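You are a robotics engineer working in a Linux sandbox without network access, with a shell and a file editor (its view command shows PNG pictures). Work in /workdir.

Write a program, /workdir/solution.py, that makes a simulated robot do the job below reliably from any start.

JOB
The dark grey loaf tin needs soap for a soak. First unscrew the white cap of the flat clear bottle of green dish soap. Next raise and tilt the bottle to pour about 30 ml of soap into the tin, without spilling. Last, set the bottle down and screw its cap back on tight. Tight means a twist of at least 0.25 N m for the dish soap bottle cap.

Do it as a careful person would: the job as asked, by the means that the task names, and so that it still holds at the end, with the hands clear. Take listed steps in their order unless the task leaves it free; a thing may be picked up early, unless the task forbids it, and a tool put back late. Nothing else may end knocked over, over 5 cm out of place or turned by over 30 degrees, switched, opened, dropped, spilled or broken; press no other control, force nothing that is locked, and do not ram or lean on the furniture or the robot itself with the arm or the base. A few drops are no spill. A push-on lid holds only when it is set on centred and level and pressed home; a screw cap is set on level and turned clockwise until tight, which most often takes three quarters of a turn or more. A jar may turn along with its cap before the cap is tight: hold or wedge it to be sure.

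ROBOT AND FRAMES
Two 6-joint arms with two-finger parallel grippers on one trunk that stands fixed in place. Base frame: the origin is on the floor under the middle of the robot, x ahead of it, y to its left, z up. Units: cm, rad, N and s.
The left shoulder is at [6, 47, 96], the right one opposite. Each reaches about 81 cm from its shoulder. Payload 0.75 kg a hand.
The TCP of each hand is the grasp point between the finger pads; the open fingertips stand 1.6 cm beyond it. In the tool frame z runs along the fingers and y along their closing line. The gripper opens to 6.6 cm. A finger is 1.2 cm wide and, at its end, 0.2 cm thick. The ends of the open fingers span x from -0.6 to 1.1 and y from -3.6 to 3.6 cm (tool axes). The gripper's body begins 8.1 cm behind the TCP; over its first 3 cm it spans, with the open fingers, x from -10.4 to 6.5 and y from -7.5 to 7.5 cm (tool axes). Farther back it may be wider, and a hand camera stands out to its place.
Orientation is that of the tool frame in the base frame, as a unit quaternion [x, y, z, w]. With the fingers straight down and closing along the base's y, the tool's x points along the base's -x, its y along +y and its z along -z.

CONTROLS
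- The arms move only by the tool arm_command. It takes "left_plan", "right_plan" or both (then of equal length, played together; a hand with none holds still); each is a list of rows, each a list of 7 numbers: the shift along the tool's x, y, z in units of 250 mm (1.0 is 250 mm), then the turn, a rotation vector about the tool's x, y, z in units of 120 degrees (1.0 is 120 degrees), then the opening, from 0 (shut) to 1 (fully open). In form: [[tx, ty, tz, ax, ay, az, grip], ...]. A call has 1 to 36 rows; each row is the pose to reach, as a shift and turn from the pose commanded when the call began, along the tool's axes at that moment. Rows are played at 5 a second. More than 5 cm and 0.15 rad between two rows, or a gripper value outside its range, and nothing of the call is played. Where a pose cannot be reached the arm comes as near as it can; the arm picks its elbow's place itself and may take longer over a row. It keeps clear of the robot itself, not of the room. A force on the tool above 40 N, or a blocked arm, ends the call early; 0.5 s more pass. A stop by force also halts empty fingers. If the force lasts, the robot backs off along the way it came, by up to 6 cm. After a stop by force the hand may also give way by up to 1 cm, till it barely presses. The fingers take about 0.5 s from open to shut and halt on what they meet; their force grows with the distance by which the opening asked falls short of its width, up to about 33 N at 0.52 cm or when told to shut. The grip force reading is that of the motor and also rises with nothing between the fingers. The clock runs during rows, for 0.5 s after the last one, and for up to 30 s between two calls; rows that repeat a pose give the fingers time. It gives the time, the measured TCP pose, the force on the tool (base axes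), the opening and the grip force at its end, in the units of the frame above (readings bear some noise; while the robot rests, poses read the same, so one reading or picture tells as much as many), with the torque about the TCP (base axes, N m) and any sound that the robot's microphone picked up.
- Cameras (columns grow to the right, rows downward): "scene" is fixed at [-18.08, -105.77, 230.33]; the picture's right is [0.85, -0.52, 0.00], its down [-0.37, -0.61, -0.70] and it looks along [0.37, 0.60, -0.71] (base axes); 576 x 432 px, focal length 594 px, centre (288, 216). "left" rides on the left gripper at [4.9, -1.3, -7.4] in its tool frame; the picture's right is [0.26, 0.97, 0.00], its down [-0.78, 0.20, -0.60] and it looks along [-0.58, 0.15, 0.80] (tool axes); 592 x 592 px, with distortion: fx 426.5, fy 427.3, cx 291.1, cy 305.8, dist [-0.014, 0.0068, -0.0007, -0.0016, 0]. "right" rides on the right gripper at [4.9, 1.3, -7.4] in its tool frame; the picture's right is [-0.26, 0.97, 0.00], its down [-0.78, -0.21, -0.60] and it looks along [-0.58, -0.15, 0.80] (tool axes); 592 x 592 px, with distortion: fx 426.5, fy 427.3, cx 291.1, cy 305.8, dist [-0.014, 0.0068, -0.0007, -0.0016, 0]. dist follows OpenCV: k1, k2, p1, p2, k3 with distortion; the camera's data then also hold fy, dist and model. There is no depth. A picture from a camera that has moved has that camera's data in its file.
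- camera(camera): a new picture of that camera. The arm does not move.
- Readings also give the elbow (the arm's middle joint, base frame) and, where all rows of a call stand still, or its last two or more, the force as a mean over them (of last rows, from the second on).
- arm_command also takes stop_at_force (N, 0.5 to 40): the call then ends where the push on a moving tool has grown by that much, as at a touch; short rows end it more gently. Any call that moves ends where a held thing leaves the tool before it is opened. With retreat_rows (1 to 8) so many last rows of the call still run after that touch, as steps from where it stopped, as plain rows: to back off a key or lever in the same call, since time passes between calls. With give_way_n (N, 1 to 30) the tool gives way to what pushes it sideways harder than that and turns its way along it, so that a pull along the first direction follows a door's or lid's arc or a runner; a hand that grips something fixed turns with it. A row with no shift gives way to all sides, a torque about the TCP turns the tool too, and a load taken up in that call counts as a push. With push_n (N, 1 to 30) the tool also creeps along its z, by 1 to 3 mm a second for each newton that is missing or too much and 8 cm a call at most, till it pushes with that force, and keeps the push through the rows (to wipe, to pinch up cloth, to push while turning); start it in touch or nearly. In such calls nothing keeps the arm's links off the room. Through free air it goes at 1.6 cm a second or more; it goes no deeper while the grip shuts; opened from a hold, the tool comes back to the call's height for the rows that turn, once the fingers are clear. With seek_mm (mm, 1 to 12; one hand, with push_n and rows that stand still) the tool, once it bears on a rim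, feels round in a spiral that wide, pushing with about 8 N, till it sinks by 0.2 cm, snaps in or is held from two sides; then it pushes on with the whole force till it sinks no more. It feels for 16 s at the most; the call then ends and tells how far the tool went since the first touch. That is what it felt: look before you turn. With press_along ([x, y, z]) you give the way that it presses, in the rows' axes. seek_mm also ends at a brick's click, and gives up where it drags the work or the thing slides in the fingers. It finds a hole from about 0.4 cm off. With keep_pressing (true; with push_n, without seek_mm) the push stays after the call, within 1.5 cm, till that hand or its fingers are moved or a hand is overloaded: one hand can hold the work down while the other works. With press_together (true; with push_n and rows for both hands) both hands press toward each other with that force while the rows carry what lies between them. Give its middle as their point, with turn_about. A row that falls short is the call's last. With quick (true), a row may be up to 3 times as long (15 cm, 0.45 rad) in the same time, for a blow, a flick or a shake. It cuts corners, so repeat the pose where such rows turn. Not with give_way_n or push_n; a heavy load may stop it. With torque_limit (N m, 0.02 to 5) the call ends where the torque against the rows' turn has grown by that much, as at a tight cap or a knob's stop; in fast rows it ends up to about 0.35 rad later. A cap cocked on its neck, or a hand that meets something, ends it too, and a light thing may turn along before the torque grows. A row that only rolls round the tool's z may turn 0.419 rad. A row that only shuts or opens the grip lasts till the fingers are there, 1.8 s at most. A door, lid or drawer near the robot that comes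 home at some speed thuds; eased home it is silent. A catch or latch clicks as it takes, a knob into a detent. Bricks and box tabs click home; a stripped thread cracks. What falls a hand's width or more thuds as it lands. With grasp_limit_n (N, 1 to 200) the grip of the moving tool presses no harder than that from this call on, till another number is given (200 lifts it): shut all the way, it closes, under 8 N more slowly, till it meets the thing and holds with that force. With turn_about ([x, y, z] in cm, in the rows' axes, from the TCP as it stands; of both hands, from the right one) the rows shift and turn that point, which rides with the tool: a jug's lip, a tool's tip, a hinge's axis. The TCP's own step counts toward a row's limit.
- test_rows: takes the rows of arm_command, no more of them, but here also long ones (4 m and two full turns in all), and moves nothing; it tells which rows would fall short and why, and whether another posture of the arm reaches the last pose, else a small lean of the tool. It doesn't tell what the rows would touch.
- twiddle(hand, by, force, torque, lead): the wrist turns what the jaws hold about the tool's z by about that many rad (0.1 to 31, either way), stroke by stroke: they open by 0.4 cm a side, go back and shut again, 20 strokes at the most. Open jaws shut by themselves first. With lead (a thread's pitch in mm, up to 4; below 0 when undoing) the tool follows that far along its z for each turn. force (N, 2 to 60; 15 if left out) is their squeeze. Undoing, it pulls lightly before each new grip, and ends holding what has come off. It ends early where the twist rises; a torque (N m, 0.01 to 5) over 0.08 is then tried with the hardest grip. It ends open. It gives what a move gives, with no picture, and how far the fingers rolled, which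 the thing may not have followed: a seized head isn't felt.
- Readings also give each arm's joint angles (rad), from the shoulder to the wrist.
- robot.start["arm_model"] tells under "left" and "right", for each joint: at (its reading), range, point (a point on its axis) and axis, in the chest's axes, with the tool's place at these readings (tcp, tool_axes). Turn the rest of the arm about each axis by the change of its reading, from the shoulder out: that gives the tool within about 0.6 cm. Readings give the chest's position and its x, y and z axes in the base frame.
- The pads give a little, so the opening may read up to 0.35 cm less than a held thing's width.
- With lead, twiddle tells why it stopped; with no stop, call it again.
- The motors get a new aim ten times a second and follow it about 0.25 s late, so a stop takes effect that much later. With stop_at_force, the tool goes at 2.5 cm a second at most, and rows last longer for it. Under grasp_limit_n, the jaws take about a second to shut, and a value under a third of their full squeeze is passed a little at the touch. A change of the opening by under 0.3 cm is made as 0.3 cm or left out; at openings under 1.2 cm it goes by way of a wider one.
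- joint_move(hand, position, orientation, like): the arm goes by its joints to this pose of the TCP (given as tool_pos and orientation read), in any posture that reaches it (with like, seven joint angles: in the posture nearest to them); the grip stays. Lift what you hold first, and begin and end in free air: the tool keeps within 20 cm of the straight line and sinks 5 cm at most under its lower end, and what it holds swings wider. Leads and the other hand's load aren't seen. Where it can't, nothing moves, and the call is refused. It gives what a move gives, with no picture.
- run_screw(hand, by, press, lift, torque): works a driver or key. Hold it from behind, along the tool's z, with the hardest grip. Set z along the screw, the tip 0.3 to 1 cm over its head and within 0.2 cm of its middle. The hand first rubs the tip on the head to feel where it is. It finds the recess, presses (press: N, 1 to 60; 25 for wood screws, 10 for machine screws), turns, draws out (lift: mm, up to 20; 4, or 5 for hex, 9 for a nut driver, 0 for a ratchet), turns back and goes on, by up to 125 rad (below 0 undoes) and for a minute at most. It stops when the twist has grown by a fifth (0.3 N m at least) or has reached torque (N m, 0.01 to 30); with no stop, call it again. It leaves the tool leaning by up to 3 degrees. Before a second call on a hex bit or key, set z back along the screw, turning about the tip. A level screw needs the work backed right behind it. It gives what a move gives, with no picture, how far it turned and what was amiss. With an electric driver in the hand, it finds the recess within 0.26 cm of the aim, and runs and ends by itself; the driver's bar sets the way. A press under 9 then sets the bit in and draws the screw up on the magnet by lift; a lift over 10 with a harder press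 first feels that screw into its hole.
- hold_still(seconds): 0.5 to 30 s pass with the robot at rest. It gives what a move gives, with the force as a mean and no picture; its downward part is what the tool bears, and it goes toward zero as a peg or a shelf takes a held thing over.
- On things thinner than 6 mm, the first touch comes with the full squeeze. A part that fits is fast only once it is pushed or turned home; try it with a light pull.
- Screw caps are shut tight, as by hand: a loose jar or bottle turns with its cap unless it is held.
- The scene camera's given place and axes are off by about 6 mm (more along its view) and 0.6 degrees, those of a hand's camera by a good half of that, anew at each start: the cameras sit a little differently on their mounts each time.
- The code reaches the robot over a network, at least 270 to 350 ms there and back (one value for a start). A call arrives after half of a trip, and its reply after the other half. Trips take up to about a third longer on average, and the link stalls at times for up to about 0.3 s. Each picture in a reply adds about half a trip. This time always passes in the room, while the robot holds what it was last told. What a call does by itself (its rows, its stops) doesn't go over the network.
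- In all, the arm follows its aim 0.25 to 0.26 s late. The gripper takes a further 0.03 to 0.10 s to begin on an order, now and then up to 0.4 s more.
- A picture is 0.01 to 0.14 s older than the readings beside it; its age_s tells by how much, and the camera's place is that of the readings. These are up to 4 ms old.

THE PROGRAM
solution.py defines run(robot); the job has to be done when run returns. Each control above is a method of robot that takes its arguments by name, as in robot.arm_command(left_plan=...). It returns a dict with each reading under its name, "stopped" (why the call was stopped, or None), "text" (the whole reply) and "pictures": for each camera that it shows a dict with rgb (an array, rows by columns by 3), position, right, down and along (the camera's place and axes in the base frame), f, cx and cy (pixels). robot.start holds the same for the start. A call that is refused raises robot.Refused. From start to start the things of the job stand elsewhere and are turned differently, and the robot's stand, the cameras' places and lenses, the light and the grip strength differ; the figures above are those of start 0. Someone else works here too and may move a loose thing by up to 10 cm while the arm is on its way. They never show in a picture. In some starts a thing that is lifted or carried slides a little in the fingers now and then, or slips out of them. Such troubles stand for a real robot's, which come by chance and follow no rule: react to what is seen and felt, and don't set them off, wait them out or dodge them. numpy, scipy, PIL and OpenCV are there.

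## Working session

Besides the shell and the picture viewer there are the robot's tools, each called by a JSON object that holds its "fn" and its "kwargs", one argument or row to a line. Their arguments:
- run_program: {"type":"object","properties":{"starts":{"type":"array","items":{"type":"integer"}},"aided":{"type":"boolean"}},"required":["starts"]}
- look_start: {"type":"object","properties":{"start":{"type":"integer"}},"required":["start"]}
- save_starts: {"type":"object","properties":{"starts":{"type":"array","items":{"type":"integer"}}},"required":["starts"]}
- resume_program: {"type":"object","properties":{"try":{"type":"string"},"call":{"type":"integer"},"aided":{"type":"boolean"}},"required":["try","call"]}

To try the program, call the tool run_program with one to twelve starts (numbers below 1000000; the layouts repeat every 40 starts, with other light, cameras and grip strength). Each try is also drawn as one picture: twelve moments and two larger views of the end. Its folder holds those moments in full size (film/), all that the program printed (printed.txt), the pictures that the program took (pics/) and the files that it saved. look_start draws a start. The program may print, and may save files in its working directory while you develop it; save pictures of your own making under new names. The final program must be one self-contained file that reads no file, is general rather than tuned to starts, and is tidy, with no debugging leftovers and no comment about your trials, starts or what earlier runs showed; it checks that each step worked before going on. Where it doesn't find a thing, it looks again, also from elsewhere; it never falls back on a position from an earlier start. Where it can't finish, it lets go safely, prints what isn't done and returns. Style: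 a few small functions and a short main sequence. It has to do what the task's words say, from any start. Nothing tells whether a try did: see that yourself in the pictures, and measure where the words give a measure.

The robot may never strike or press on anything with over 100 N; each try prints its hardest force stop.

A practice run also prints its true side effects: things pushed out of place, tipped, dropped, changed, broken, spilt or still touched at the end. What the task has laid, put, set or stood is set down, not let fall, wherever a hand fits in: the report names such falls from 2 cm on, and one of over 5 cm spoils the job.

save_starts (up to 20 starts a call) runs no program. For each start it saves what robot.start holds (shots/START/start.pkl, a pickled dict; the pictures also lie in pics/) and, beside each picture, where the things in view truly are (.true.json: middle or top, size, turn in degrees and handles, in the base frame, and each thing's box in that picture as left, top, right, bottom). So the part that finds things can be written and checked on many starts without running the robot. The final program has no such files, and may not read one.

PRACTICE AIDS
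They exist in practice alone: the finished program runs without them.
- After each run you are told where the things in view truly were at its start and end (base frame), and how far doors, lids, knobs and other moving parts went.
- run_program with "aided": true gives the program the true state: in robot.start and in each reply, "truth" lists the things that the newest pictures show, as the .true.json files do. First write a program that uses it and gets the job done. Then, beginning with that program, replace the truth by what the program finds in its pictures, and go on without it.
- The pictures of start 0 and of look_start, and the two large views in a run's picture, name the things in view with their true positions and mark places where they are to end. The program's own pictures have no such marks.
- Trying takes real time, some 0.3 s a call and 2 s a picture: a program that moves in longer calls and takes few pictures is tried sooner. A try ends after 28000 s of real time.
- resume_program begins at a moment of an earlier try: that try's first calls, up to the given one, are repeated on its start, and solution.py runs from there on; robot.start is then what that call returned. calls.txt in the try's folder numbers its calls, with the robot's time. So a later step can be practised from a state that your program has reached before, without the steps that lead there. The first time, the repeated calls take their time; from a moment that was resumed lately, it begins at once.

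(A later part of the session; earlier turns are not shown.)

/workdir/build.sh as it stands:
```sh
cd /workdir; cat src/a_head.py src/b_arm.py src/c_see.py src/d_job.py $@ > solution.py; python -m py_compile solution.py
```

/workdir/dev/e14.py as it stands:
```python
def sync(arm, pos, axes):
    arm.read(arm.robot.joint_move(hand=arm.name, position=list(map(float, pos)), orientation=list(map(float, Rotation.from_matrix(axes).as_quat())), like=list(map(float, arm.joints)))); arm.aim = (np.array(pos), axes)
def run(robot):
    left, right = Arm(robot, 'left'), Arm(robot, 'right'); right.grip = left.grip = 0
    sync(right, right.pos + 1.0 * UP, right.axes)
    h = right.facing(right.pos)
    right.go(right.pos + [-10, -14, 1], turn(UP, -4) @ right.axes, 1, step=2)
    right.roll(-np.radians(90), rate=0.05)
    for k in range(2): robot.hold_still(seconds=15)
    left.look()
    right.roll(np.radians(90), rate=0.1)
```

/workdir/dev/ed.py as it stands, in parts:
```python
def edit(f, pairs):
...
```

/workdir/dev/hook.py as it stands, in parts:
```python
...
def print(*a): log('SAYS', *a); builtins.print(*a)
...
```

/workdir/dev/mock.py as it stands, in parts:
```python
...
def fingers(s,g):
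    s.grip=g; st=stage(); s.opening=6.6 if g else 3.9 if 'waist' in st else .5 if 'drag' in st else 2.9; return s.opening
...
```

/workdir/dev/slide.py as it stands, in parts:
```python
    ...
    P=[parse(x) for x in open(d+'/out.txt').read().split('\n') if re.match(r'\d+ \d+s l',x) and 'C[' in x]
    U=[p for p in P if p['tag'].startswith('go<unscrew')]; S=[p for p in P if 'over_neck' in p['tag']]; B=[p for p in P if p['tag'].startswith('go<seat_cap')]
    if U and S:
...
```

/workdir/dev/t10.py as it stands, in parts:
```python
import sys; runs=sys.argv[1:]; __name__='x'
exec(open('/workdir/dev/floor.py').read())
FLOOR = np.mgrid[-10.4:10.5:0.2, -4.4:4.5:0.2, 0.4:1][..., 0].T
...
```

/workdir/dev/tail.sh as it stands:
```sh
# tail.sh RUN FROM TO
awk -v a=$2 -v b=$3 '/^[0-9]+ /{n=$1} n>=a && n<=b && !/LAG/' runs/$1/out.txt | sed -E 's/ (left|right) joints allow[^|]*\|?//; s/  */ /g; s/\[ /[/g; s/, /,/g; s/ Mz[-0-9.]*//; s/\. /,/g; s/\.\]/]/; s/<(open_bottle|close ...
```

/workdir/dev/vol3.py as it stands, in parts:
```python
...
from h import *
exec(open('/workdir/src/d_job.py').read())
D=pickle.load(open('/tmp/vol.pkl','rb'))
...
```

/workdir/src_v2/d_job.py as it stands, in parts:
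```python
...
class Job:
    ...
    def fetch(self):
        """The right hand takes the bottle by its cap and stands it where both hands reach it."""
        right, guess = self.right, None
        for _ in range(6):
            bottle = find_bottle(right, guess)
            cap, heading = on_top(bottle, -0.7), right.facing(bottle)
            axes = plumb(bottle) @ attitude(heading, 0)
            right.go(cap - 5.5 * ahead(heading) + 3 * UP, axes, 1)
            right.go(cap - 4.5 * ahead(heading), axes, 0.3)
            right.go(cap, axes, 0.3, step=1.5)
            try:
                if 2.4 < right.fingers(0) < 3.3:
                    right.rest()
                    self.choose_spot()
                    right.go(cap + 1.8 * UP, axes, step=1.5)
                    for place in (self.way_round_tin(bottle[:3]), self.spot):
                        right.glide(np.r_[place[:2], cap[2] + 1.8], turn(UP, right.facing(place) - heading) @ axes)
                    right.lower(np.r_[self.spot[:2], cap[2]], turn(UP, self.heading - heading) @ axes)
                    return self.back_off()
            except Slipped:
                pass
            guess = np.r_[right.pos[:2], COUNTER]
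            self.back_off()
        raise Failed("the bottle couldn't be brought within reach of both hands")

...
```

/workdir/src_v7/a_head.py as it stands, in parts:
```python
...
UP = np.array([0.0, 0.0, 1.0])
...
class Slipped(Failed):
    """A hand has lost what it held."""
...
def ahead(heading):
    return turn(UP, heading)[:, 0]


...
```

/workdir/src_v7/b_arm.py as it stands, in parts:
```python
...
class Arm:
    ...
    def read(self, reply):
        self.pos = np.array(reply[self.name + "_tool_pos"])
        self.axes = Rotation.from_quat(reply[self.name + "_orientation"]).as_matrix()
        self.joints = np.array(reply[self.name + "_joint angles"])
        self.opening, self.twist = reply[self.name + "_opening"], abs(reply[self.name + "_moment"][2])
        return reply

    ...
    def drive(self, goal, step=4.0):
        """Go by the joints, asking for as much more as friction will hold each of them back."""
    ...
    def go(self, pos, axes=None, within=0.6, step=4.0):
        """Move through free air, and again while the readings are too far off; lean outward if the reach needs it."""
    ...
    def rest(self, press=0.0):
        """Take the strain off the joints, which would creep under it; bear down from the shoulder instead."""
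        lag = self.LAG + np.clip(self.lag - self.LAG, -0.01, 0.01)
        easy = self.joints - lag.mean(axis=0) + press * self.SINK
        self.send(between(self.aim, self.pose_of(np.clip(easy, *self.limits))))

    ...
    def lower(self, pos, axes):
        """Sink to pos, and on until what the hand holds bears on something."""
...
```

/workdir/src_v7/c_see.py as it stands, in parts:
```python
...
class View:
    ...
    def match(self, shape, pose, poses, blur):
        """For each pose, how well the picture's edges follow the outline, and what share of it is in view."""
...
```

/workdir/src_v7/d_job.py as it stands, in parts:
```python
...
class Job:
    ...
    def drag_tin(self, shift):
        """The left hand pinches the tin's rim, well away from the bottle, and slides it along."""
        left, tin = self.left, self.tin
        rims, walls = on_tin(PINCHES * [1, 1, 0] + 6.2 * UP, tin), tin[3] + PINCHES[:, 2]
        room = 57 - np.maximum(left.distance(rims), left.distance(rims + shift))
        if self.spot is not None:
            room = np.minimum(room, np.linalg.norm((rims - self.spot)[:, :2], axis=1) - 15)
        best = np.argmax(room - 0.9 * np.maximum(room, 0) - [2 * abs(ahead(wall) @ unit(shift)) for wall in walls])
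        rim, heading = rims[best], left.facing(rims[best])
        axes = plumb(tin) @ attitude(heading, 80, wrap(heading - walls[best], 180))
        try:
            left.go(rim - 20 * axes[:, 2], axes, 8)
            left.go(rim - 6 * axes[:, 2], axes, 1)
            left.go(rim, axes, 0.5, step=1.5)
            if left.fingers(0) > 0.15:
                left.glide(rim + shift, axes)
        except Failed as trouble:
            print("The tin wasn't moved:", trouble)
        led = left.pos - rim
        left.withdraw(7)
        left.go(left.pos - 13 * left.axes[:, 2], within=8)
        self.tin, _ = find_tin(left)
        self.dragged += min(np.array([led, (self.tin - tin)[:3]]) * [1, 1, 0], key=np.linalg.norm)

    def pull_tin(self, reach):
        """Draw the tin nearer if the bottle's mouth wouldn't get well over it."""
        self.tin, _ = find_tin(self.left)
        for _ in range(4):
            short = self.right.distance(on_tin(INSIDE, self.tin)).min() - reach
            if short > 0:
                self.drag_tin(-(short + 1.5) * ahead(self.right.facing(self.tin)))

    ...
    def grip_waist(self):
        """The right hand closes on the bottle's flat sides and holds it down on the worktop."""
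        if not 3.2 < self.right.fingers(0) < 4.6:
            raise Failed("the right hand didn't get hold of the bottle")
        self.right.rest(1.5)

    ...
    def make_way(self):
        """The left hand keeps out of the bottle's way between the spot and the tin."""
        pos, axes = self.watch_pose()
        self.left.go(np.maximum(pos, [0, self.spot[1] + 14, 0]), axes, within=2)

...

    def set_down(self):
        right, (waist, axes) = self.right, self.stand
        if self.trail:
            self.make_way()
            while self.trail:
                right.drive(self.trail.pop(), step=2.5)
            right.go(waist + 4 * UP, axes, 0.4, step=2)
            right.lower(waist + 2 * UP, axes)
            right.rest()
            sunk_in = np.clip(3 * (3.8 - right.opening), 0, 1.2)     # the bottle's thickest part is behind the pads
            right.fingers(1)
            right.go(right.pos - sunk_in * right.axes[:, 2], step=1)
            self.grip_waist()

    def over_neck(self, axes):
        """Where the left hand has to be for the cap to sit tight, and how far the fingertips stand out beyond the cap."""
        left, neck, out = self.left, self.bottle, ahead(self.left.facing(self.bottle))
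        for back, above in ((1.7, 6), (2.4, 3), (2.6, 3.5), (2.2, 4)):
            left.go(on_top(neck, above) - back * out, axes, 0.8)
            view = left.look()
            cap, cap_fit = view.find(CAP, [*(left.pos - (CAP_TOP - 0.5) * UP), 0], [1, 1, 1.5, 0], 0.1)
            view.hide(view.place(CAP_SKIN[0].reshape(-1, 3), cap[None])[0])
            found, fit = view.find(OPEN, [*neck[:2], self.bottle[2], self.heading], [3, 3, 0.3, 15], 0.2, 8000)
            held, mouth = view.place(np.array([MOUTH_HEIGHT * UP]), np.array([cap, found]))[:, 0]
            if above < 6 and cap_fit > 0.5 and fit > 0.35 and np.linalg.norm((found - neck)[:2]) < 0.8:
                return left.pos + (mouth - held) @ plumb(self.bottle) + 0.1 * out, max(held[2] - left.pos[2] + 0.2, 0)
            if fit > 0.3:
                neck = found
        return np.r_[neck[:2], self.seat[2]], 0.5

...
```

```bash
cd /workdir && sh dev/tail.sh 045_start111 166 216 q 250 | sed -E 's/q\[[^ ]* [^ ]* [^ ]* [^ ]* [^ ]* ([^ ]*)\]/q\1/; s/<seat_cap//' | cut -c1-215
```

```text
166 382s r set_down [52.22 -1.47 119.3 ] o3.72 q1.68 F[2,3,-8] B[51.5,0.4,118.2] y-150 t6 C[42.5,34.5,121.4] y109 t25 
167 387s r set_down [26.24 15.88 117.89] o3.72 q0.05 F[-6,-20,-6] B[25.2,17.0,116.4] y-108 t5 C[42.5,34.6,121.4] y109 t25 
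168 390s r set_down [29.85 20.76 109.39] o3.72 q0.21 F[0,2,6] B[28.0,22.5,108.0] y-106 t8 C[42.5,34.6,121.4] y109 t25 
169 391s r go<set_down [30.13 20.75 105.76] o3.72 q0.15 F[1,2,6] B[28.3,22.5,104.4] y-106 t9 C[42.4,34.6,121.5] y109 t25 
170 393s r go<set_down [30.21 20.78 106.36] o3.72 q0.15 F[1,2,-8] B[28.4,22.6,105.0] y-106 t10 C[42.4,34.6,121.5] y109 t25 
171 394s r go<set_down [30.34 20.64 106.61] o3.72 q0.16 F[9,25,-5] B[28.5,22.5,105.3] y-106 t10 C[42.4,34.6,121.5] y109 t25 
172 396s r lower<set_down [30.26 20.63 104.95] o3.72 q0.14 F[2,3,6] B[28.3,22.5,103.6] y-106 t11 C[42.4,34.6,121.5] y109 t25 
173 398s r lower<set_down [30.08 20.77 104.01] o3.72 q0.14 F[-0,1,3] B[28.1,22.6,102.7] y-106 t10 C[42.4,34.6,121.6] y109 t25 
174 399s r lower<set_down [30.18 20.87 102.75] o3.72 q0.14 F[-2,-3,5] B[28.2,22.7,101.4] y-106 t9 C[42.4,34.6,121.6] y109 t25 
175 400s r lower<set_down [30.25 20.88 102.37] o3.72 q0.13 F[-3,-9,5] B[28.2,22.7,101.0] y-106 t9 C[42.4,34.6,121.6] y109 t25 
176 402s r lower<set_down [30.27 20.9 102.37] o3.72 q0.13 F[-7,-18,6] B[28.3,22.7,101.0] y-106 t9 C[42.4,34.6,121.6] y109 t25 
177 403s r rest<set_down [30.32 20.9 102.36] o3.72 q0.12 F[0,-1,-2] B[28.4,22.7,101.0] y-106 t9 C[42.4,34.6,121.6] y109 t25 
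178 404s r fingers<set_down [30.42 20.87 102.35] o6.6 q[1.22 0.73 1.23 -0.07 -0.36 0.1 ] F[-2,-6,-2] B[29.2,23.9,100.8] y-106 t3 C[42.4,34.6,121.6] y109 t25 
179 406s r go<set_down [30.34 20.7 102.89] o6.6 q[1.22 0.72 1.24 -0.07 -0.38 0.1 ] F[8,24,-5] B[29.1,24.2,100.7] y-106 t1 C[42.4,34.6,121.6] y109 t25 
180 408s r fingers<grip_waist<set_down [30.45 20.57 102.9 ] o3.6 q0.08 F[9,23,-0] B[29.0,24.2,100.7] y-106 t1 C[42.4,34.6,121.6] y109 t25 
181 409s r rest<grip_waist<set_down [30.55 20.6 102.89] o3.6 q0.07 F[-6,-20,3] B[29.1,24.2,100.7] y-107 t1 C[42.4,34.6,121.7] y109 t25 
182 416s l go<over_neck [26.24 23.07 118.6 ] o2.88 q2.78 F[10,-9,8] B[29.1,24.3,100.7] y-107 t1 C[27.0,23.2,117.3] y-148 t2 
183 PIC36 left over_neck
 FIT CAP 0.72 [26.47 22.51 97.28 0,-4.95 -0.23] err[-0.53 -0.69 0.78] yaw-32
 FIT OPEN 0.50 [28.86 22.82 90.69 74.68 -0.87 3.29] err[-0.24 -1.48 0.69] yaw2
184 419s l go<over_neck [27.11 24.66 115.4 ] o2.88 q2.72 F[10,-11,10] B[29.1,24.3,100.7] y-107 t1 C[27.8,24.9,114.0] y-148 t0 
185 PIC37 left over_neck
 FIT CAP 0.73 [27.32 24.12 94.08 0,-2.03 -1.43] err[-0.48 -0.78 0.88] yaw-32
 FIT OPEN 0.49 [29.01 22.97 90.81 79.31 0.41 4.08] err[-0.09 -1.33 0.81] yaw6
 NOTE over_neck seat=[27.15 22.2 111.64] (array([28.71,23.67,111.95]),np.float64(0.19971032627985325))
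186 421s l go [28.49 24.09 115.25] o2.88 q2.71 F[-10,7,-13] B[29.1,24.3,100.7] y-107 t1 C[29.1,24.3,113.9] y-147 t0 
187 422s l go [28.86 23.73 115.53] o2.88 q2.71 F[-8,11,-13] B[29.1,24.3,100.7] y-107 t1 C[29.5,23.9,114.2] y-147 t0 
188 424s l go [28.82 23.61 114.42] o2.88 q2.71 F[12,-9,11] B[29.1,24.3,100.7] y-107 t1 C[29.5,23.8,113.1] y-148 t0 
189 425s l go [28.66 23.6 114.52] o2.88 q2.71 F[11,-10,11] B[29.1,24.3,100.7] y-107 t1 C[29.3,23.8,113.2] y-148 t0 
190 428s l bear_down<feel_for_thread [28.59 23.63 113.64] o2.88 q2.71 F[12,-10,13] B[29.1,24.3,100.7] y-107 t1 C[29.3,23.8,112.3] y-148 t0 
191 435s l bear_down<stir<feel_for_thread [28.59 23.98 113.6 ] o2.88 q2.71 F[8,-4,17] B[29.2,24.3,100.7] y-107 t1 C[29.3,24.2,112.3] y-148 t2 
192 442s l bear_down<stir<feel_for_thread [28.76 23.87 113.64] o2.88 q2.71 F[2,2,9] B[29.4,24.3,100.7] y-107 t2 C[29.5,24.0,112.3] y-148 t3 
193 449s l bear_down<stir<feel_for_thread [28.87 23.62 112.69] o2.88 q2.71 F[6,2,9] B[29.5,24.4,100.8] y-107 t4 C[29.6,23.8,111.3] y-148 t3 
194 456s l bear_down<stir<feel_for_thread [28.5 23.64 112.53] o2.88 q2.71 F[0,6,2] B[29.1,24.6,100.8] y-106 t4 C[29.2,23.9,111.2] y-149 t4 
195 457s l anchor<feel_for_thread [28.49 23.65 112.53] o2.88 q2.71 F[0,-0,8] B[29.1,24.6,100.8] y-106 t4 C[29.2,23.9,111.2] y-149 t4 
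196 461s l roll<tighten [28.58 23.7 112.23] o2.9 q-0.11 F[1,1,7] B[29.4,24.4,100.7] y-106 t2 C[29.1,24.3,111.0] y48 t2 
197 466s l roll<tighten [28.68 23.96 112.12] o2.88 q-2.01 F[1,-2,4] B[29.8,24.4,100.7] y-112 t2 C[29.5,24.4,110.8] y-59 t2 stopped in row 14 (left hand): the torque grew by the amount asked;  stopped in row 14 (left
198 466s l rest<tighten [28.67 23.98 112.14] o2.88 q-2, F[5,-2,-1] B[29.8,24.4,100.7] y-111 t2 C[29.5,24.4,110.8] y-59 t2 
199 468s l fingers<tighten [28.69 23.99 112.16] o5.28 q-1.98 F[4,-2,-1] B[29.8,24.4,100.7] y-111 t2 C[29.5,24.4,110.8] y-59 t2 
200 470s l roll<tighten [28.77 23.9 112.17] o5.28 q-0.01 F[7,-5,3] B[29.8,24.4,100.7] y-111 t2 C[29.5,24.4,110.8] y-59 t2 
201 472s l fingers<tighten [28.82 23.96 112.18] o2.93 q0, F[4,-1,0] B[29.8,24.5,100.8] y-111 t2 C[29.4,24.4,110.9] y-59 t2 
202 473s l roll<tighten [28.99 24.16 112.16] o2.93 q[0.75 -0.14 1.52 0.06 1.7 -0.1 ] F[3,-1,2] B[30.0,24.7,100.8] y-111 t2 C[29.6,24.5,110.9] y-63 t2 stopped in row 3 (left hand): the torque grew by the amount asked
203 474s l rest<tighten [28.99 24.17 112.17] o2.93 q-0.09 F[4,-3,-1] B[30.0,24.7,100.8] y-111 t2 C[29.6,24.6,110.9] y-63 t2 
204 475s l fingers<tighten [28.92 24.09 112.18] o5.33 q-0.07 F[4,-2,-0] B[30.0,24.7,100.8] y-111 t2 C[29.6,24.6,110.9] y-63 t2 
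205 476s l roll<tighten [28.96 24.01 112.2 ] o5.33 q-0.01 F[8,-9,8] B[30.0,24.7,100.8] y-111 t2 C[29.6,24.6,110.9] y-63 t2 
206 478s l fingers<tighten [29,24.06 112.24] o2.93 q-0.01 F[4,-4,-0] B[30.0,24.7,100.8] y-111 t2 C[29.6,24.5,110.9] y-63 t2 
207 480s l roll<tighten [29.33 24.38 112.23] o2.93 q-0.13 F[4,1,5] B[30.4,25.2,100.8] y-118 t3 C[29.9,24.9,110.9] y-70 t3 stopped in row 3 (left hand): the torque grew by the amount asked;  stopped in row 3 (left ha
208 481s l rest<tighten [29.35 24.41 112.25] o2.93 q-0.13 F[-0,3,-7] B[30.4,25.2,100.8] y-117 t3 C[29.9,24.9,110.9] y-69 t3 
209 482s l fingers<tighten [29.25 24.32 112.28] o5.33 q-0.11 F[2,-2,3] B[31.2,27.5,101.0] y-144 t9 C[29.9,26.6,111.0] y-96 t9 stopped in row 1 (right hand): the held thing left the tool;  stopped in row 1 (right han
210 483s l roll<tighten [29.3 24.33 112.09] o5.33 q-0, F[6,-5,8] B[31.0,27.7,101.0] y-144 t9 C[29.6,26.9,111.0] y-96 t9 
211 485s l fingers<tighten [29.27 24.26 112,] o0.0 q-0, F[4,-5,6] B[39.0,25.5,92.2] y99 t90 C[49.0,27.0,92.1] y98 t90 heard: thud
212 490s l roll<tighten [29.3 24.28 111.7 ] o0.0 q-2.79 F[2,-2,2] B[39.0,25.5,92.2] y99 t90 C[49.0,27.0,92.1] y98 t90 
213 491s l rest<tighten [29.33 24.29 111.71] o0.0 q[0.74 -0.14 1.55 0.05 1.67 -2.8 ] F[4,-6,3] B[39.0,25.5,92.2] y99 t90 C[49.0,27.0,92.1] y98 t90 
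214 492s l fingers<tighten [29.34 24.28 111.74] o5.33 q-2.79 F[8,-9,7] B[39.0,25.5,92.2] y99 t90 C[49.0,27.0,92.1] y98 t90 
215 495s l roll<tighten [29.37 24.33 111.87] o5.33 q-0.01 F[-1,1,-8] B[39.0,25.5,92.2] y99 t90 C[49.0,27.0,92.1] y98 t90 
216 496s l fingers<tighten [29.35 24.37 111.93] o0.0 q-0, F[2,-3,-0] B[39.0,25.5,92.2] y99 t90 C[49.0,27.0,92.1] y98 t90 
```

```bash
cd /workdir && grep -E "^[0-9]+ [0-9]+s r|NOTE|FIT" runs/045_start111/out.txt | awk '/hold_bottle/{f=1} f' | grep -v "roll<pour" | sed -E 's/ (left|right) joints allow[^|]*\|?//; s/  */ /g; s/\[ /[/g; s/, /,/g; s/ Mz[-0-9.]*//; s/<(open_bottle|close_bottle)//; s/ C\[.*//; s/ q\[[^]]*\]//' | head -48 | cut -c1-150
```

```text
64 191s r go<close_in<from_front<hold_bottle [23.75 10.41 118.81] o6.6 F[-5. -11. -3.] B[28.0,22.4,100.7] y-110 t0
65 192s r go<close_in<from_front<hold_bottle [23.75 10.43 118.86] o6.6 F[-4. -15. -5.] B[28.0,22.4,100.7] y-110 t0
 FIT BOTTLE 0.75 [29.51 20.11 89.66 243.57 1.42 1.03] err[1.51 -2.29 -0.34] yaw-6
67 199s r go<close_in<from_front<hold_bottle [27.77 15.01 114.09] o6.6 F[-5. -17. -2.] B[28.0,22.4,100.7] y-110 t0
 FIT BOTTLE 0.73 [30. 20.74 89.73 249.37 0.38 2.17] err[2. -1.66 -0.27] yaw-1
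69 212s r go<hold_bottle [27.59 13.22 113.52] o6.6 F[3. 14. -2.] B[28.0,22.4,100.7] y-110 t0
70 214s r go<hold_bottle [28.18 13.97 102.79] o6.6 F[0. 3. 7.] B[28.0,22.4,100.7] y-110 t0
71 216s r go<hold_bottle [30.34 20.52 102.13] o6.6 F[-7. -21. 1.] B[28.0,22.4,100.7] y-110 t0
72 217s r go<hold_bottle [30.08 20.82 102.75] o6.6 F[-6. -19. 1.] B[28.0,22.4,100.7] y-110 t0
73 219s r fingers<grip_waist<hold_bottle [30.06 20.87 102.8 ] o3.82 F[-3. -13. 2.] B[28.0,22.4,100.7] y-110 t0
74 220s r rest<grip_waist<hold_bottle [30.04 20.89 102.8 ] o3.82 F[-3. -5. 5.] B[27.9,22.4,100.7] y-110 t0
 FIT BOTTLE 0.57 [26.63 22.41 90.57 253.22 -4.24 0.32] err[-1.27 -0.09 0.57] yaw3
 FIT BOTTLE 0.49 [26.93 22.19 90.75 245.56 -3.36 0.41] err[-1.07 -0.31 0.75] yaw-4
 FIT BOTTLE 0.46 [27.54 22.07 90.63 253.74 -3.52 2.43] err[-0.46 -0.43 0.63] yaw4
86 253s r right_height<unscrew [30.14 20.99 102.79] o3.82 F[-1. -1. 4.] B[28.0,22.5,100.7] y-109 t0
91 264s r right_height<unscrew [30.05 21.03 102.8 ] o3.79 F[-1. -1. 5.] B[27.9,22.5,100.7] y-108 t0
 NOTE unscrew offset=[2.99 -1.21 -0. ] 
94 274s r go<raise_bottle<pour [30.29 20.79 103.26] o3.79 F[8. 24. -8.] B[28.2,22.2,101.1] y-108 t1
95 276s r go<raise_bottle<pour [30.06 20.68 104.08] o3.79 F[8. 20. -7.] B[28.0,22.1,101.9] y-108 t1
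96 278s r go<carry<raise_bottle<pour [29.9 20.74 110.49] o3.79 F[-0. 0. -10.] B[28.1,22.1,108.4] y-108 t1
97 280s r go<carry<raise_bottle<pour [26.01 15.88 118.44] o3.79 F[2. 4. -8.] B[24.9,16.4,116.4] y-110 t14
98 286s r go<carry<aim_mouth<pour [51.98 -1.13 119.2 ] o3.77 F[14. 17. -0.] B[51.1,0.7,117.4] y-151 t2
99 288s r go<carry<aim_mouth<pour [53.97 -0.62 113.79] o3.77 F[1. 1. 4.] B[53.6,0.4,112.1] y-150 t29
100 290s r go<aim_mouth<pour [55.91 0.39 109.27] o3.77 F[-13. -13. 0.] B[56.0,0.6,108.7] y-148 t69
101 291s r rest<aim_mouth<pour [55.97 0.35 109.11] o3.77 F[1. 2. -1.] B[56.1,0.6,108.5] y-148 t69
 FIT TIN 0.63 [50.01 10.42 90.29 -64.74 -4.7 0.21] err[-0.49 0.42 0.29] yaw0
105 297s r go<aim_mouth<pour [57.17 1.25 108.82] o3.77 F[-15. -15. -1.] B[57.3,1.5,108.3] y-148 t69
106 298s r rest<aim_mouth<pour [57.24 1.22 108.71] o3.77 F[-1. 1. -1.] B[57.3,1.4,108.1] y-148 t69
 FIT TIN 0.72 [50.25 10.52 90.48 -65.17 -4.66 0.87] err[-0.25 0.52 0.48] yaw-0
 NOTE pour soap=30.607295687079432 
165 380s r set_down [54.31 -1.02 113.49] o3.72 F[15. 16. -3.] B[53.9,0.4,112.5] y-147 t30
166 382s r set_down [52.22 -1.47 119.3 ] o3.72 F[2. 3. -8.] B[51.5,0.4,118.2] y-150 t6
167 387s r set_down [26.24 15.88 117.89] o3.72 F[-6. -20. -6.] B[25.2,17.0,116.4] y-108 t5
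168 390s r set_down [29.85 20.76 109.39] o3.72 F[0. 2. 6.] B[28.0,22.5,108.0] y-106 t8
169 391s r go<set_down [30.13 20.75 105.76] o3.72 F[1. 2. 6.] B[28.3,22.5,104.4] y-106 t9
170 393s r go<set_down [30.21 20.78 106.36] o3.72 F[1. 2. -8.] B[28.4,22.6,105.0] y-106 t10
171 394s r go<set_down [30.34 20.64 106.61] o3.72 F[9. 25. -5.] B[28.5,22.5,105.3] y-106 t10
172 396s r lower<set_down [30.26 20.63 104.95] o3.72 F[2. 3. 6.] B[28.3,22.5,103.6] y-106 t11
173 398s r lower<set_down [30.08 20.77 104.01] o3.72 F[-0. 1. 3.] B[28.1,22.6,102.7] y-106 t10
174 399s r lower<set_down [30.18 20.87 102.75] o3.72 F[-2. -3. 5.] B[28.2,22.7,101.4] y-106 t9
175 400s r lower<set_down [30.25 20.88 102.37] o3.72 F[-3. -9. 5.] B[28.2,22.7,101.0] y-106 t9
176 402s r lower<set_down [30.27 20.9 102.37] o3.72 F[-7. -18. 6.] B[28.3,22.7,101.0] y-106 t9
177 403s r rest<set_down [30.32 20.9 102.36] o3.72 F[0. -1. -2.] B[28.4,22.7,101.0] y-106 t9
178 404s r fingers<set_down [30.42 20.87 102.35] o6.6 F[-2. -6. -2.] B[29.2,23.9,100.8] y-106 t3
179 406s r go<set_down [30.34 20.7 102.89] o6.6 F[8. 24. -5.] B[29.1,24.2,100.7] y-106 t1
180 408s r fingers<grip_waist<set_down [30.45 20.57 102.9 ] o3.6 F[9. 23. -0.] B[29.0,24.2,100.7] y-106 t1
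181 409s r rest<grip_waist<set_down [30.55 20.6 102.89] o3.6 F[-6. -20. 3.] B[29.1,24.2,100.7] y-107 t1
 FIT CAP 0.72 [26.47 22.51 97.28 0. -4.95 -0.23] err[-0.53 -0.69 0.78] yaw-32
```

```bash
cd /workdir && cat > dev/waist.py <<'EOF'
import sys,re,glob,numpy as np
def parse(l):
    g=lambda p:np.array([float(x) for x in re.search(p,l).group(1).replace(',',' ').split()])
    return dict(n=int(l.split()[0]),pos=g(r' \[(.*?)\] o'),B=g(r'B\[(.*?)\]'),t=g(r'B\[.*?t(\d+)')[0],y=g(r'B\[.*?y(\S+)')[0],o=g(r' o([\d.]+)')[0],tag=l.split()[3])
for pat in sys.argv[1:]:
  for d in sorted(glob.glob(f'runs/{pat}')):
    P=[parse(x) for x in open(d+'/out.txt').read().split('\n') if re.match(r'\d+ \d+s r',x) and 'B[' in x]; o=[]
    def f(p):
        h=np.arctan2(p['pos'][1]+47,p['pos'][0]-6); a=np.array([np.cos(h),np.sin(h)]); e=(p['B']-p['pos'])[:2]
        return f"{e@a:.1f},{e@[-a[1],a[0]]:.1f}/{p['o']:.2f}/t{p['t']:.0f}"
    for t,k in (('fingers<grip_waist<hold',-1),('go<raise_b',-1),('rest<set_down',-1),('fingers<grip_waist<set_down',-1),('rest<withdraw<let_go<close',0)):
        S=[p for p in P if p['tag'].startswith(t)]
        if S: o.append(f(S[k]))
    print(d[5:].replace('_start','_'),*o)
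EOF
python dev/waist.py "027_*" "042_*" "045_*"
```

```text
027_43 0.4,0.4/3.80/t0 0.5,0.4/3.80/t0 0.4,0.4/3.80/t1 0.1,0.4/3.80/t0 -0.1,0.4/3.77/t2
027_46 0.4,-1.7/3.85/t1 0.5,-1.6/3.85/t1 0.2,-1.6/3.75/t1 0.7,-1.7/3.74/t1 0.6,-1.7/3.74/t3
027_47 0.3,0.6/3.77/t0 0.3,0.7/3.77/t0 0.3,0.6/3.75/t8 1.9,0.6/3.76/t1 1.9,0.6/3.75/t2
027_49 0.1,0.2/3.72/t1 0.2,0.2/3.72/t1 0.1,0.2/3.70/t1 0.2,0.2/3.72/t1 -0.2,0.3/3.62/t2
027_51 0.7,1.8/3.78/t0 0.6,1.7/3.78/t2 0.6,1.6/3.78/t2 0.5,1.7/3.78/t1 0.3,1.7/3.76/t3
027_52 1.0,2.1/3.90/t1 1.0,2.1/3.81/t2 1.2,2.1/3.74/t1 1.3,2.1/3.74/t0 1.3,2.2/3.74/t1
027_55 0.6,-1.7/3.89/t0 0.7,-1.7/3.89/t1 0.6,-1.8/3.88/t2 0.3,-1.6/3.93/t1 0.3,-1.7/3.91/t1
027_56 0.3,-2.2/3.79/t0 0.2,-2.2/3.78/t1 -0.7,-2.2/3.50/t3 1.0,-2.3/3.76/t0
027_57 1.5,2.3/3.86/t2 1.6,2.3/3.81/t2 1.5,2.2/3.79/t2 1.3,2.3/3.78/t0 1.3,2.3/3.74/t2
027_70 1.2,0.8/3.90/t1 1.1,0.8/3.87/t2 1.0,0.7/3.87/t2 0.8,0.8/3.87/t2 0.8,0.8/3.87/t1
027_77 1.3,-0.7/3.92/t0 1.2,-0.8/3.92/t1 1.1,-0.8/3.89/t3 0.7,-0.6/3.92/t1 0.7,-0.7/3.86/t2
027_79 -0.8,-2.5/3.64/t2 -0.6,-2.6/3.64/t6 -1.2,-2.6/3.42/t2 -0.7,-2.8/3.64/t2 -0.8,-2.5/3.56/t2
042_100 0.1,-0.3/3.84/t0 0.3,-0.3/3.90/t4 -0.5,-0.3/3.65/t2 0.4,-0.2/3.81/t0 0.4,-0.3/3.74/t1
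042_80 0.9,0.6/3.82/t2 1.0,0.6/3.82/t2 -0.2,0.7/3.58/t2 0.3,0.7/3.72/t1 0.2,0.8/3.70/t2
042_81 -0.3,-0.6/3.73/t0 -0.0,-0.7/3.80/t10 -1.0,-0.7/3.46/t2 0.4,-0.6/3.73/t1 0.5,-0.6/3.76/t0
042_82 1.0,-0.8/3.81/t3 1.0,-0.8/3.81/t3 1.0,-0.8/3.79/t3 0.6,-0.8/3.79/t4 0.7,-0.7/3.79/t2
042_84 1.0,2.0/3.81/t2 0.9,1.9/3.81/t2 0.7,1.9/3.75/t5 1.8,2.0/3.78/t1 1.8,2.0/3.78/t2
042_85 1.1,2.5/3.81/t2 1.0,2.3/3.93/t1 0.8,2.3/3.78/t2 0.5,2.3/3.72/t2 0.4,2.2/3.69/t3
042_88 1.5,-0.1/3.82/t0 1.5,-0.1/3.89/t1 1.6,-0.2/3.74/t4 1.2,-0.1/3.82/t0 1.2,-0.2/3.82/t2
042_90 1.1,1.0/3.88/t2 1.0,0.9/3.84/t2 1.0,1.0/3.72/t3 0.7,1.0/3.72/t0 0.6,1.1/3.72/t1
042_93
042_94 0.3,-2.4/3.77/t1 0.3,-2.4/3.77/t1 0.2,-2.3/3.77/t1 0.2,-2.3/3.82/t1 0.1,-2.3/3.82/t1
042_98 0.3,-1.1/3.77/t1 0.2,-1.1/3.74/t1 0.1,-1.2/3.74/t2 -0.0,-1.2/3.71/t0 -0.3,-1.2/3.68/t2
042_99 0.4,-0.7/3.83/t0 0.4,-0.7/3.83/t1 0.4,-0.7/3.80/t1 0.3,-0.6/3.80/t0 0.3,-0.7/3.80/t2
045_101 0.5,0.4/3.91/t1 0.4,0.5/3.87/t1 0.7,0.4/3.76/t9 2.7,0.5/3.69/t1 3.3,0.2/3.43/t1
045_102 1.0,1.7/3.79/t1 1.0,1.6/3.79/t1 1.0,1.7/3.78/t1 0.8,1.7/3.82/t1 0.8,1.7/3.81/t1
045_103 1.1,0.0/3.88/t1 1.1,-0.1/3.84/t1 1.0,-0.1/3.84/t3 0.6,-0.0/3.81/t1 0.6,-0.0/3.81/t0
045_104 0.2,1.7/3.82/t0 0.0,1.6/3.90/t0 -0.1,1.5/3.87/t1 -0.5,1.4/3.72/t1 -0.6,1.5/3.69/t1
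045_105 0.9,-1.5/3.94/t2 0.9,-1.6/3.90/t2 0.9,-1.5/3.90/t2 0.7,-1.5/3.86/t2 0.6,-1.6/3.86/t1
045_106 0.1,2.0/3.82/t1 0.2,2.0/3.82/t1 -0.8,1.9/3.42/t4 0.9,2.0/3.71/t3 0.9,2.0/3.71/t1
045_107 0.6,0.1/3.92/t1 0.7,0.2/3.92/t1 0.6,0.1/3.81/t2 0.4,0.2/3.85/t2 0.6,0.1/3.85/t6
045_108 0.3,0.7/3.83/t1 0.3,0.7/3.83/t1 -0.4,0.8/3.58/t2 0.6,0.8/3.80/t3 0.5,0.7/3.75/t1
045_109 0.0,-2.9/3.83/t0 -0.0,-2.8/3.82/t1 -1.4,-2.8/3.46/t2 -0.3,-2.9/3.74/t1 -0.4,-2.8/3.74/t4
045_111 0.8,2.5/3.82/t0 0.6,2.4/3.79/t1 1.0,2.4/3.72/t9 2.9,2.6/3.60/t1
045_112 0.6,-1.8/3.89/t0 0.5,-1.7/3.86/t1 0.5,-1.7/3.86/t2 0.1,-1.5/3.86/t2 0.0,-1.6/3.83/t1
045_113 0.2,-0.6/3.83/t1 0.2,-0.5/3.83/t1 0.2,-0.6/3.76/t4 1.1,-0.5/3.80/t1 1.2,-0.6/3.76/t7
```

```bash
cd /workdir && cat > dev/waist2.py <<'EOF'
import sys,re,glob,numpy as np
def parse(l):
    g=lambda p:np.array([float(x) for x in re.search(p,l).group(1).replace(',',' ').split()])
    return dict(n=int(l.split()[0]),pos=g(r' \[(.*?)\] o'),B=g(r'B\[(.*?)\]'),o=g(r' o([\d.]+)')[0],tag=l.split()[3])
for pat in sys.argv[1:]:
  for d in sorted(glob.glob(f'runs/{pat}')):
    R=None;o=[];off=None
    for l in open(d+'/out.txt'):
        if re.match(r'\d+ \d+s',l) and 'B[' in l:
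            p=parse(l)
            if l.split()[2]=='r':
                R=p; h=np.arctan2(p['pos'][1]+47,p['pos'][0]-6); a=np.array([np.cos(h),np.sin(h),0])
                if p['tag'].startswith('right_height') and off is None: d0=(p['B']-p['pos'])@a; off=p['pos']-Lp['pos']
            else:
                Lp=p
                if p['tag'].startswith('rest<tighten'): o.append(f"{(p['pos']+off-R['pos'])@a:.1f}({(p['B']-R['pos'])@a-d0:.1f})")
        if 'NOTE over_neck' in l:
            goal=np.array([float(x) for x in re.search(r'array\(\[(.*?)\]',l).group(1).split(',')])
            o.append(f"N{(goal+off-R['pos'])@a:.1f}({(Lp['B']-R['pos'])@a-d0:.1f})")
    print(d[5:].replace('_start','_'),*o[:4],end=' ; ')
EOF
python dev/waist2.py "042_*" "045_*" "027_*"
```

```text
042_100 N0.2(0.3) 0.2(0.3) 0.3(0.4) 0.3(0.3) ; 042_80 N-0.3(-0.5) -0.4(-0.6) -0.4(-0.5) -0.4(-0.6) ; 042_81 N0.4(0.8) 0.8(0.9) 0.8(0.9) ; 042_82 N-0.2(-0.4) -0.4(-0.3) -0.4(-0.2) ; 042_84 N0.9(0.9) 0.9(1.0) 1.0(0.9) ; 042_85 N-0.9(-0.5) -0.6(-0.6) -0.4(-0.6) -0.4(-0.6) ; 042_88 N-0.3(-0.2) -0.2(-0.2) -0.1(-0.3) -0.1(-0.3) ; 042_90 N-0.6(-0.3) -0.4(-0.4) -0.5(-0.4) ; 042_93 ; 042_94 N-0.2(-0.1) -0.1(-0.1) -0.1(-0.1) ; 042_98 N-0.3(-0.2) -0.2(-0.3) -0.2(-0.4) ; 042_99 N-0.2(-0.2) -0.1(-0.2) 0.0(-0.2) ; 045_101 N2.1(2.1) 2.3(2.4) 2.6(2.9) ; 045_102 N-0.3(-0.1) -0.2(-0.2) -0.2(-0.2) ; 045_103 N-0.7(-0.6) -0.8(-0.6) -0.7(-0.5) ; 045_104 N-0.5(-0.6) -0.8(-0.7) -0.7(-0.7) -0.7(-0.7) ; 045_105 N-0.3(-0.1) -0.3(-0.2) -0.2(-0.3) ; 045_106 N0.6(0.8) 0.8(0.8) 0.8(0.8) ; 045_107 N-0.5(-0.4) -0.4(-0.4) -0.4(-0.4) -0.3(-0.4) ; 045_108 N0.1(0.2) 0.1(0.2) 0.2(0.1) 0.3(0.2) ; 045_109 N-0.0(-0.1) -0.1(-0.1) 0.1(-0.2) ; 045_111 N2.1(2.3) 2.4(2.6) 2.7(3.0) 3.1(3.6) ; 045_112 N-0.6(-0.5) -0.7(-0.5) -0.7(-0.5) ; 045_113 N0.6(0.9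) 0.8(0.9) 0.9(0.8) ; 027_43 N-0.4(-0.2) 0.1(-0.2) -0.3(-0.5) ; 027_46 N0.3(0.2) 0.5(0.2) 0.4(0.2) 0.5(0.2) ; 027_47 N1.6(1.7) N1.6(1.7) N1.5(1.7) 1.7(1.7) ; 027_49 N-0.3(0.1) N-0.2(0.1) N-0.3(0.1) N-0.3(0.1) ; 027_51 N-0.5(-0.2) -0.0(-0.2) 0.1(-0.3) ; 027_52 N-0.0(0.5) 0.4(0.6) 0.3(0.6) ; 027_55 N-0.3(-0.2) N-0.3(-0.2) N-0.1(-0.2) -0.2(-0.2) ; 027_56 N0.6(0.8) N0.4(0.8) N0.4(0.8) N0.3(0.9) ; 027_57 N-0.4(-0.2) -0.3(-0.2) -0.2(-0.2) -0.3(-0.3) ; 027_70 N-0.4(-0.3) -0.3(-0.3) -0.2(-0.4) ; 027_77 N-0.5(-0.6) -0.5(-0.6) -0.5(-0.7) ; 027_79 N0.2(0.2) 0.4(0.2) 0.3(0.1) ; 
```

```bash
cd /workdir && cat > /tmp/e.py <<'EOF'
import sys; sys.path.insert(0,'/workdir/dev')
from ed import edit
edit('src/d_job.py', [
(("    def set_down(self):", "    def over_neck("), '''    def regrip(self, shift):
        """The right hand lets the bottle stand on its own and takes it anew, so much farther ahead."""
        right, (waist, axes) = self.right, self.stand
        place = np.r_[right.pos[:2], waist[2]] + shift * ahead(self.heading)
        right.rest()
        right.fingers(1)
        right.go(place, axes, 0.3, step=1)
        self.grip_waist()

    def set_down(self):
        right, (waist, axes) = self.right, self.stand
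        if self.trail:
            self.make_way()
            while self.trail:
                right.drive(self.trail.pop(), step=2.5)
            right.go(waist + 4 * UP, axes, 0.4, step=2)
            right.lower(waist + 2 * UP, axes)
            self.regrip(0)

'''),
("""        for _ in range(4):
            goal, tips = self.over_neck(axes)
""", """        for _ in range(6):
            goal, tips = self.over_neck(axes)
            shifted = (goal + self.offset - self.right.pos) @ ahead(self.heading)     # along the right hand's fingers
            if abs(shifted) > 0.8:
                self.regrip(np.clip(shifted, -2.5, 2.5))
                continue
"""),
("""            left.fingers(0)
        return False
""", """            if left.fingers(0) < 2.5:
                raise Slipped("the left hand missed the cap")
        return False
"""),
])
EOF
python /tmp/e.py; grep -n "search_bottle" dev/mock.py; cat dev/e15.py 2>/dev/null | head -30; ls dev/e*.py | tr '\n' ' '
```

```text
58:def search_bottle(view,m,r):
def run(robot):
    J = Job(robot); left, right = J.left, J.right; left.grip = right.grip = 0
    left.aim = (left.pos + 0.5 * UP, left.axes); left.anchor()
    J.heading = right.facing(right.pos); J.seat = np.array(SEAT); J.bottle = np.r_[left.pos[:2] + 1.7 * ahead(left.facing(left.pos))[:2], J.seat[2] + .75 - CAP_TOP, J.heading, 0, 0]
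    axes = left.axes; out = ahead(left.facing(left.pos)); side = np.cross(UP, out)
    for k, (a, b) in enumerate(OFFS):
        if k % 3 == 0: goal0, tips = J.over_neck(axes)
        else: log('   NOTE over_neck', J.seat, goal0, tips)
        goal = goal0 + a * out + b * side
        left.go(goal + 3.5 * UP, axes, 0.3)
        left.go(goal + 2.5 * UP, axes, 0.12, step=1)
        n = robot.n; ok = J.feel_for_thread(goal, tips)
        print(f"{a},{b}: {ok} n{robot.n - n - 2} z{robot.T['dish soap bottle cap']['centre'][2] - 110.8:.1f} ct{robot.T['dish soap bottle cap']['tilt']}")
        left.go(goal + 4 * UP, axes, 1, step=1)
OFFS = [(0, 0), (0, 0), (0, 0), (0, 0), (.3, 0), (0, .3), (0, -.3), (-.3, 0), (0, 0)]
_run1 = run
def run(robot):
    global SEAT
    p = np.array(robot.start['left_tool_pos']); SEAT = min(SEATS, key=lambda s: np.linalg.norm((np.array(s) - p)[:2])); _run1(robot)
SEATS = [[41.18, 21.21, 110.98], [28.61, 19.25, 111.81], [34.97, 19.16, 111.44], [31.82, 21.18, 111.36]]
dev/e1.py dev/e10.py dev/e11.py dev/e12.py dev/e13.py dev/e14.py dev/e15.py dev/e2.py dev/e20.py dev/e21.py dev/e3.py dev/e4.py dev/e5.py dev/e6.py dev/e7.py dev/e8.py dev/e9.py dev/ed.py 
```

```bash
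cd /workdir && sed -i 's/def search_bottle(view,m,r):/def search_bottle(view,m,r,least):/' dev/mock.py && for r in 042_start80 045_start104 045_start107 042_start100 045_start106; do echo $r $(grep "PIC.* aim_mouth" runs/$r/out.txt | tail -1 | cut -d' ' -f1) $(grep "PIC.* left pour" runs/$r/out.txt | tail -1 | cut -d' ' -f1); done; sh build.sh dev/e14.py dev/hook.py
```

```text
042_start80 115 157
045_start104 108 147
045_start107 113 164
042_start100 104 146
045_start106 120 162
```

{"fn": "resume_program", "kwargs": {
  "try": "042_start80",
  "call": 115
}}

```text
start 80: the program ran to its end; ended at 355 s after 8 calls; force stops 0; side effects: dish soap tipped; spilled 110 ml or g; dish soap is still touched; dish soap/cap is still touched; something was spilt; picture: runs/046_start80/film.png
truly, at the start (base frame, cm): dish soap bottle middle [58.4, -13.4, 100.7], turned 140.0 degrees; loaf tin middle [57.4, 20.9, 93.5], turned 9.0 degrees; dish brush middle [37.0, 75.0, 92.0], turned -90.0 degrees; porridge bowl middle [65.5, 38.5, 93.4], turned -90.0 degrees; dish soap bottle cap middle [58.4, -13.4, 110.8], turned 140.0 degrees
truly, at the end (base frame, cm): dish soap bottle middle [48.2, -4.3, 111.1], turned -155.0 degrees; loaf tin middle [57.4, 20.9, 93.5], turned 9.0 degrees; dish soap bottle cap middle [45.5, 32.0, 122.8], turned 173.0 degrees; used mug middle [76.0, 1.5, 94.7], turned -140.0 degrees; porridge bowl middle [65.5, 38.5, 93.4], turned -90.0 degrees; used fork middle [65.0, 51.0, 91.1], turned -6.0 degrees; furred glass middle [84.0, 12.0, 94.6], turned -90.0 degrees; china salt pot middle [87.2, -6.2, 93.7], turned -90.0 degrees
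truly, parts that move: tap lever turns from 0 (shut) to 26 (open) degrees: 0 at the start, 0 to 0 on the way, 0 at the end; tap temperature collar turns from 0 (shut) to 88 (open) degrees: -0 at the start, -0 to -0 on the way, -0 at the end; tap spout turns from 0 (shut) to -70 (open) degrees: 0 at the start, 0 to 0 on the way, 0 at the end; kettle switch turns from 0 (shut) to 14 (open) degrees: 0 at the start, 0 to 0 on the way, 0 at the end
```

{"fn": "resume_program", "kwargs": {
  "try": "042_start80",
  "call": 157
}}

```text
start 80: the program ran to its end; ended at 410 s after 8 calls; force stops 0; side effects: dish soap tipped; spilled 82 ml or g; dish soap is still touched; dish soap/cap is still touched; something was spilt; picture: runs/047_start80/film.png
truly, at the start (base frame, cm): dish soap bottle middle [58.4, -13.4, 100.7], turned 140.0 degrees; loaf tin middle [57.4, 20.9, 93.5], turned 9.0 degrees; dish brush middle [37.0, 75.0, 92.0], turned -90.0 degrees; porridge bowl middle [65.5, 38.5, 93.4], turned -90.0 degrees; dish soap bottle cap middle [58.4, -13.4, 110.8], turned 140.0 degrees
truly, at the end (base frame, cm): dish soap bottle middle [46.7, -4.6, 110.9], turned -155.0 degrees; loaf tin middle [57.4, 20.9, 93.5], turned 9.0 degrees; dish soap bottle cap middle [45.5, 32.0, 122.8], turned 173.0 degrees; used mug middle [76.0, 1.5, 94.7], turned -140.0 degrees; porridge bowl middle [65.5, 38.5, 93.4], turned -90.0 degrees; used fork middle [65.0, 51.0, 91.1], turned -6.0 degrees; furred glass middle [84.0, 12.0, 94.6], turned -90.0 degrees; china salt pot middle [87.2, -6.2, 93.7], turned -90.0 degrees
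```

{"fn": "resume_program", "kwargs": {
  "try": "045_start104",
  "call": 108
}}

```text
start 104: the program ran to its end; ended at 344 s after 8 calls; force stops 0; side effects: dish soap tipped; spilled 108 ml or g; dish soap is still touched; dish soap/cap is still touched; something was spilt; picture: runs/048_start104/film.png
truly, at the start (base frame, cm): dish soap bottle middle [57.6, -14.1, 100.7], turned 131.0 degrees; loaf tin middle [50.2, 12.9, 93.5], turned 2.0 degrees; dish brush middle [32.0, 70.0, 92.0], turned -90.0 degrees; mug of coffee middle [59.0, 61.5, 94.7], turned -120.0 degrees; porridge bowl middle [60.5, 33.5, 93.4], turned -90.0 degrees; used fork middle [60.0, 46.0, 91.1], turned -6.0 degrees; greasy spoon middle [60.0, 51.0, 90.9], turned 3.0 degrees; dish soap bottle cap middle [57.6, -14.1, 110.8], turned 131.0 degrees
truly, at the end (base frame, cm): dish soap bottle middle [46.0, -12.3, 109.8], turned -151.0 degrees; loaf tin middle [50.2, 12.9, 93.5], turned 2.0 degrees; dish soap bottle cap middle [42.2, 24.7, 123.4], turned 178.0 degrees; used mug middle [71.0, -3.5, 94.7], turned -140.0 degrees; porridge bowl middle [60.5, 33.5, 93.4], turned -90.0 degrees; top drawer middle [47.5, 8.4, 77.4], slid to 0.0 (shut 0.0, open 42.0); china salt pot middle [82.2, -11.2, 93.7], turned -90.0 degrees; furred glass middle [79.0, 7.0, 94.6], turned -90.0 degrees; olive oil bottle cap middle [87.7, -15.8, 105.6], turned -93.0 degrees; used fork middle [60.0, 46.0, 91.1], turned -6.0 degrees; sink stopper middle [83.5, -3.5, 91.3], turned -90.0 degrees; tomato middle [74.4, 29.8, 92.6]
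truly, parts that move: tap lever turns from 0 (shut) to 26 (open) degrees: 0 at the start, 0 to 0 on the way, 0 at the end; top drawer slides from 0 (shut) to 420 (open) mm: 0 at the start, 0 to 0 on the way, 0 at the end; spray bottle trigger turns from 0 (shut) to 20 (open) degrees: -0 at the start, -0 to -0 on the way, -0 at the end; kettle switch turns from 0 (shut) to 14 (open) degrees: 0 at the start, 0 to 0 on the way, 0 at the end
```

{"fn": "resume_program", "kwargs": {
  "try": "045_start104",
  "call": 147
}}

```text
start 104: the program ran to its end; ended at 394 s after 8 calls; force stops 0; side effects: dish soap tipped; spilled 82 ml or g; dish soap is still touched; dish soap/cap is still touched; something was spilt; picture: runs/049_start104/film.png
truly, at the start (base frame, cm): dish soap bottle middle [57.6, -14.1, 100.7], turned 131.0 degrees; loaf tin middle [50.2, 12.9, 93.5], turned 2.0 degrees; dish brush middle [32.0, 70.0, 92.0], turned -90.0 degrees; mug of coffee middle [59.0, 61.5, 94.7], turned -120.0 degrees; porridge bowl middle [60.5, 33.5, 93.4], turned -90.0 degrees; used fork middle [60.0, 46.0, 91.1], turned -6.0 degrees; greasy spoon middle [60.0, 51.0, 90.9], turned 3.0 degrees; dish soap bottle cap middle [57.6, -14.1, 110.8], turned 131.0 degrees
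truly, at the end (base frame, cm): dish soap bottle middle [45.9, -12.2, 109.6], turned -152.0 degrees; loaf tin middle [50.2, 12.9, 93.5], turned 2.0 degrees; dish soap bottle cap middle [42.1, 24.8, 123.5], turned 179.0 degrees; used mug middle [71.0, -3.5, 94.7], turned -140.0 degrees; porridge bowl middle [60.5, 33.5, 93.4], turned -90.0 degrees; top drawer middle [47.5, 8.4, 77.4], slid to 0.0 (shut 0.0, open 42.0); china salt pot middle [82.2, -11.2, 93.7], turned -90.0 degrees; furred glass middle [79.0, 7.0, 94.6], turned -90.0 degrees; olive oil bottle cap middle [87.7, -15.8, 105.6], turned -93.0 degrees; used fork middle [60.0, 46.0, 91.1], turned -6.0 degrees; sink stopper middle [83.5, -3.5, 91.3], turned -90.0 degrees; tomato middle [74.4, 29.8, 92.6]
truly, parts that move: top drawer slides from 0 (shut) to 420 (open) mm: 0 at the start, 0 to 0 on the way, 0 at the end; spray bottle trigger turns from 0 (shut) to 20 (open) degrees: -0 at the start, -0 to -0 on the way, -0 at the end
```

{"fn": "resume_program", "kwargs": {
  "try": "045_start107",
  "call": 113
}}

```text
start 107: the program ran to its end; ended at 356 s after 8 calls; force stops 0; side effects: dish soap tipped; spilled 105 ml or g; dish soap is still touched; dish soap/cap is still touched; something was spilt; picture: runs/050_start107/film.png
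truly, at the start (base frame, cm): dish soap bottle middle [53.3, -6.1, 100.7], turned -120.0 degrees; loaf tin middle [52.0, 20.0, 93.5], turned -68.0 degrees; porridge bowl middle [60.5, 43.5, 93.4], turned -90.0 degrees; dish brush middle [32.0, 80.0, 92.0], turned -90.0 degrees; used fork middle [60.0, 56.0, 91.1], turned -6.0 degrees; greasy spoon middle [60.0, 61.0, 90.9], turned 3.0 degrees; mug of coffee middle [59.0, 71.5, 94.7], turned -120.0 degrees
truly, at the end (base frame, cm): dish soap bottle middle [48.6, -6.2, 109.1], turned -154.0 degrees; loaf tin middle [52.0, 20.0, 93.5], turned -68.0 degrees; dish soap bottle cap middle [43.8, 31.8, 123.5], turned 99.0 degrees; used mug middle [71.0, 6.5, 94.7], turned -140.0 degrees; porridge bowl middle [60.5, 43.5, 93.4], turned -90.0 degrees; china salt pot middle [82.2, -1.2, 93.7], turned -90.0 degrees; top drawer middle [47.5, 18.4, 77.4], slid to 0.0 (shut 0.0, open 42.0); olive oil bottle cap middle [87.7, -5.8, 105.6], turned -93.0 degrees; furred glass middle [79.0, 17.0, 94.6], turned -90.0 degrees; sink stopper middle [83.5, 6.5, 91.3], turned -90.0 degrees; olive oil bottle middle [87.7, -5.8, 98.1], turned -93.0 degrees; tomato middle [74.4, 39.8, 92.6]; used fork middle [60.0, 56.0, 91.1], turned -6.0 degrees
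truly, parts that move: tap lever turns from 0 (shut) to 26 (open) degrees: 0 at the start, 0 to 0 on the way, 0 at the end; top drawer slides from 0 (shut) to 420 (open) mm: 0 at the start, 0 to 0 on the way, 0 at the end; spray bottle trigger turns from 0 (shut) to 20 (open) degrees: -0 at the start, -0 to -0 on the way, -0 at the end
```

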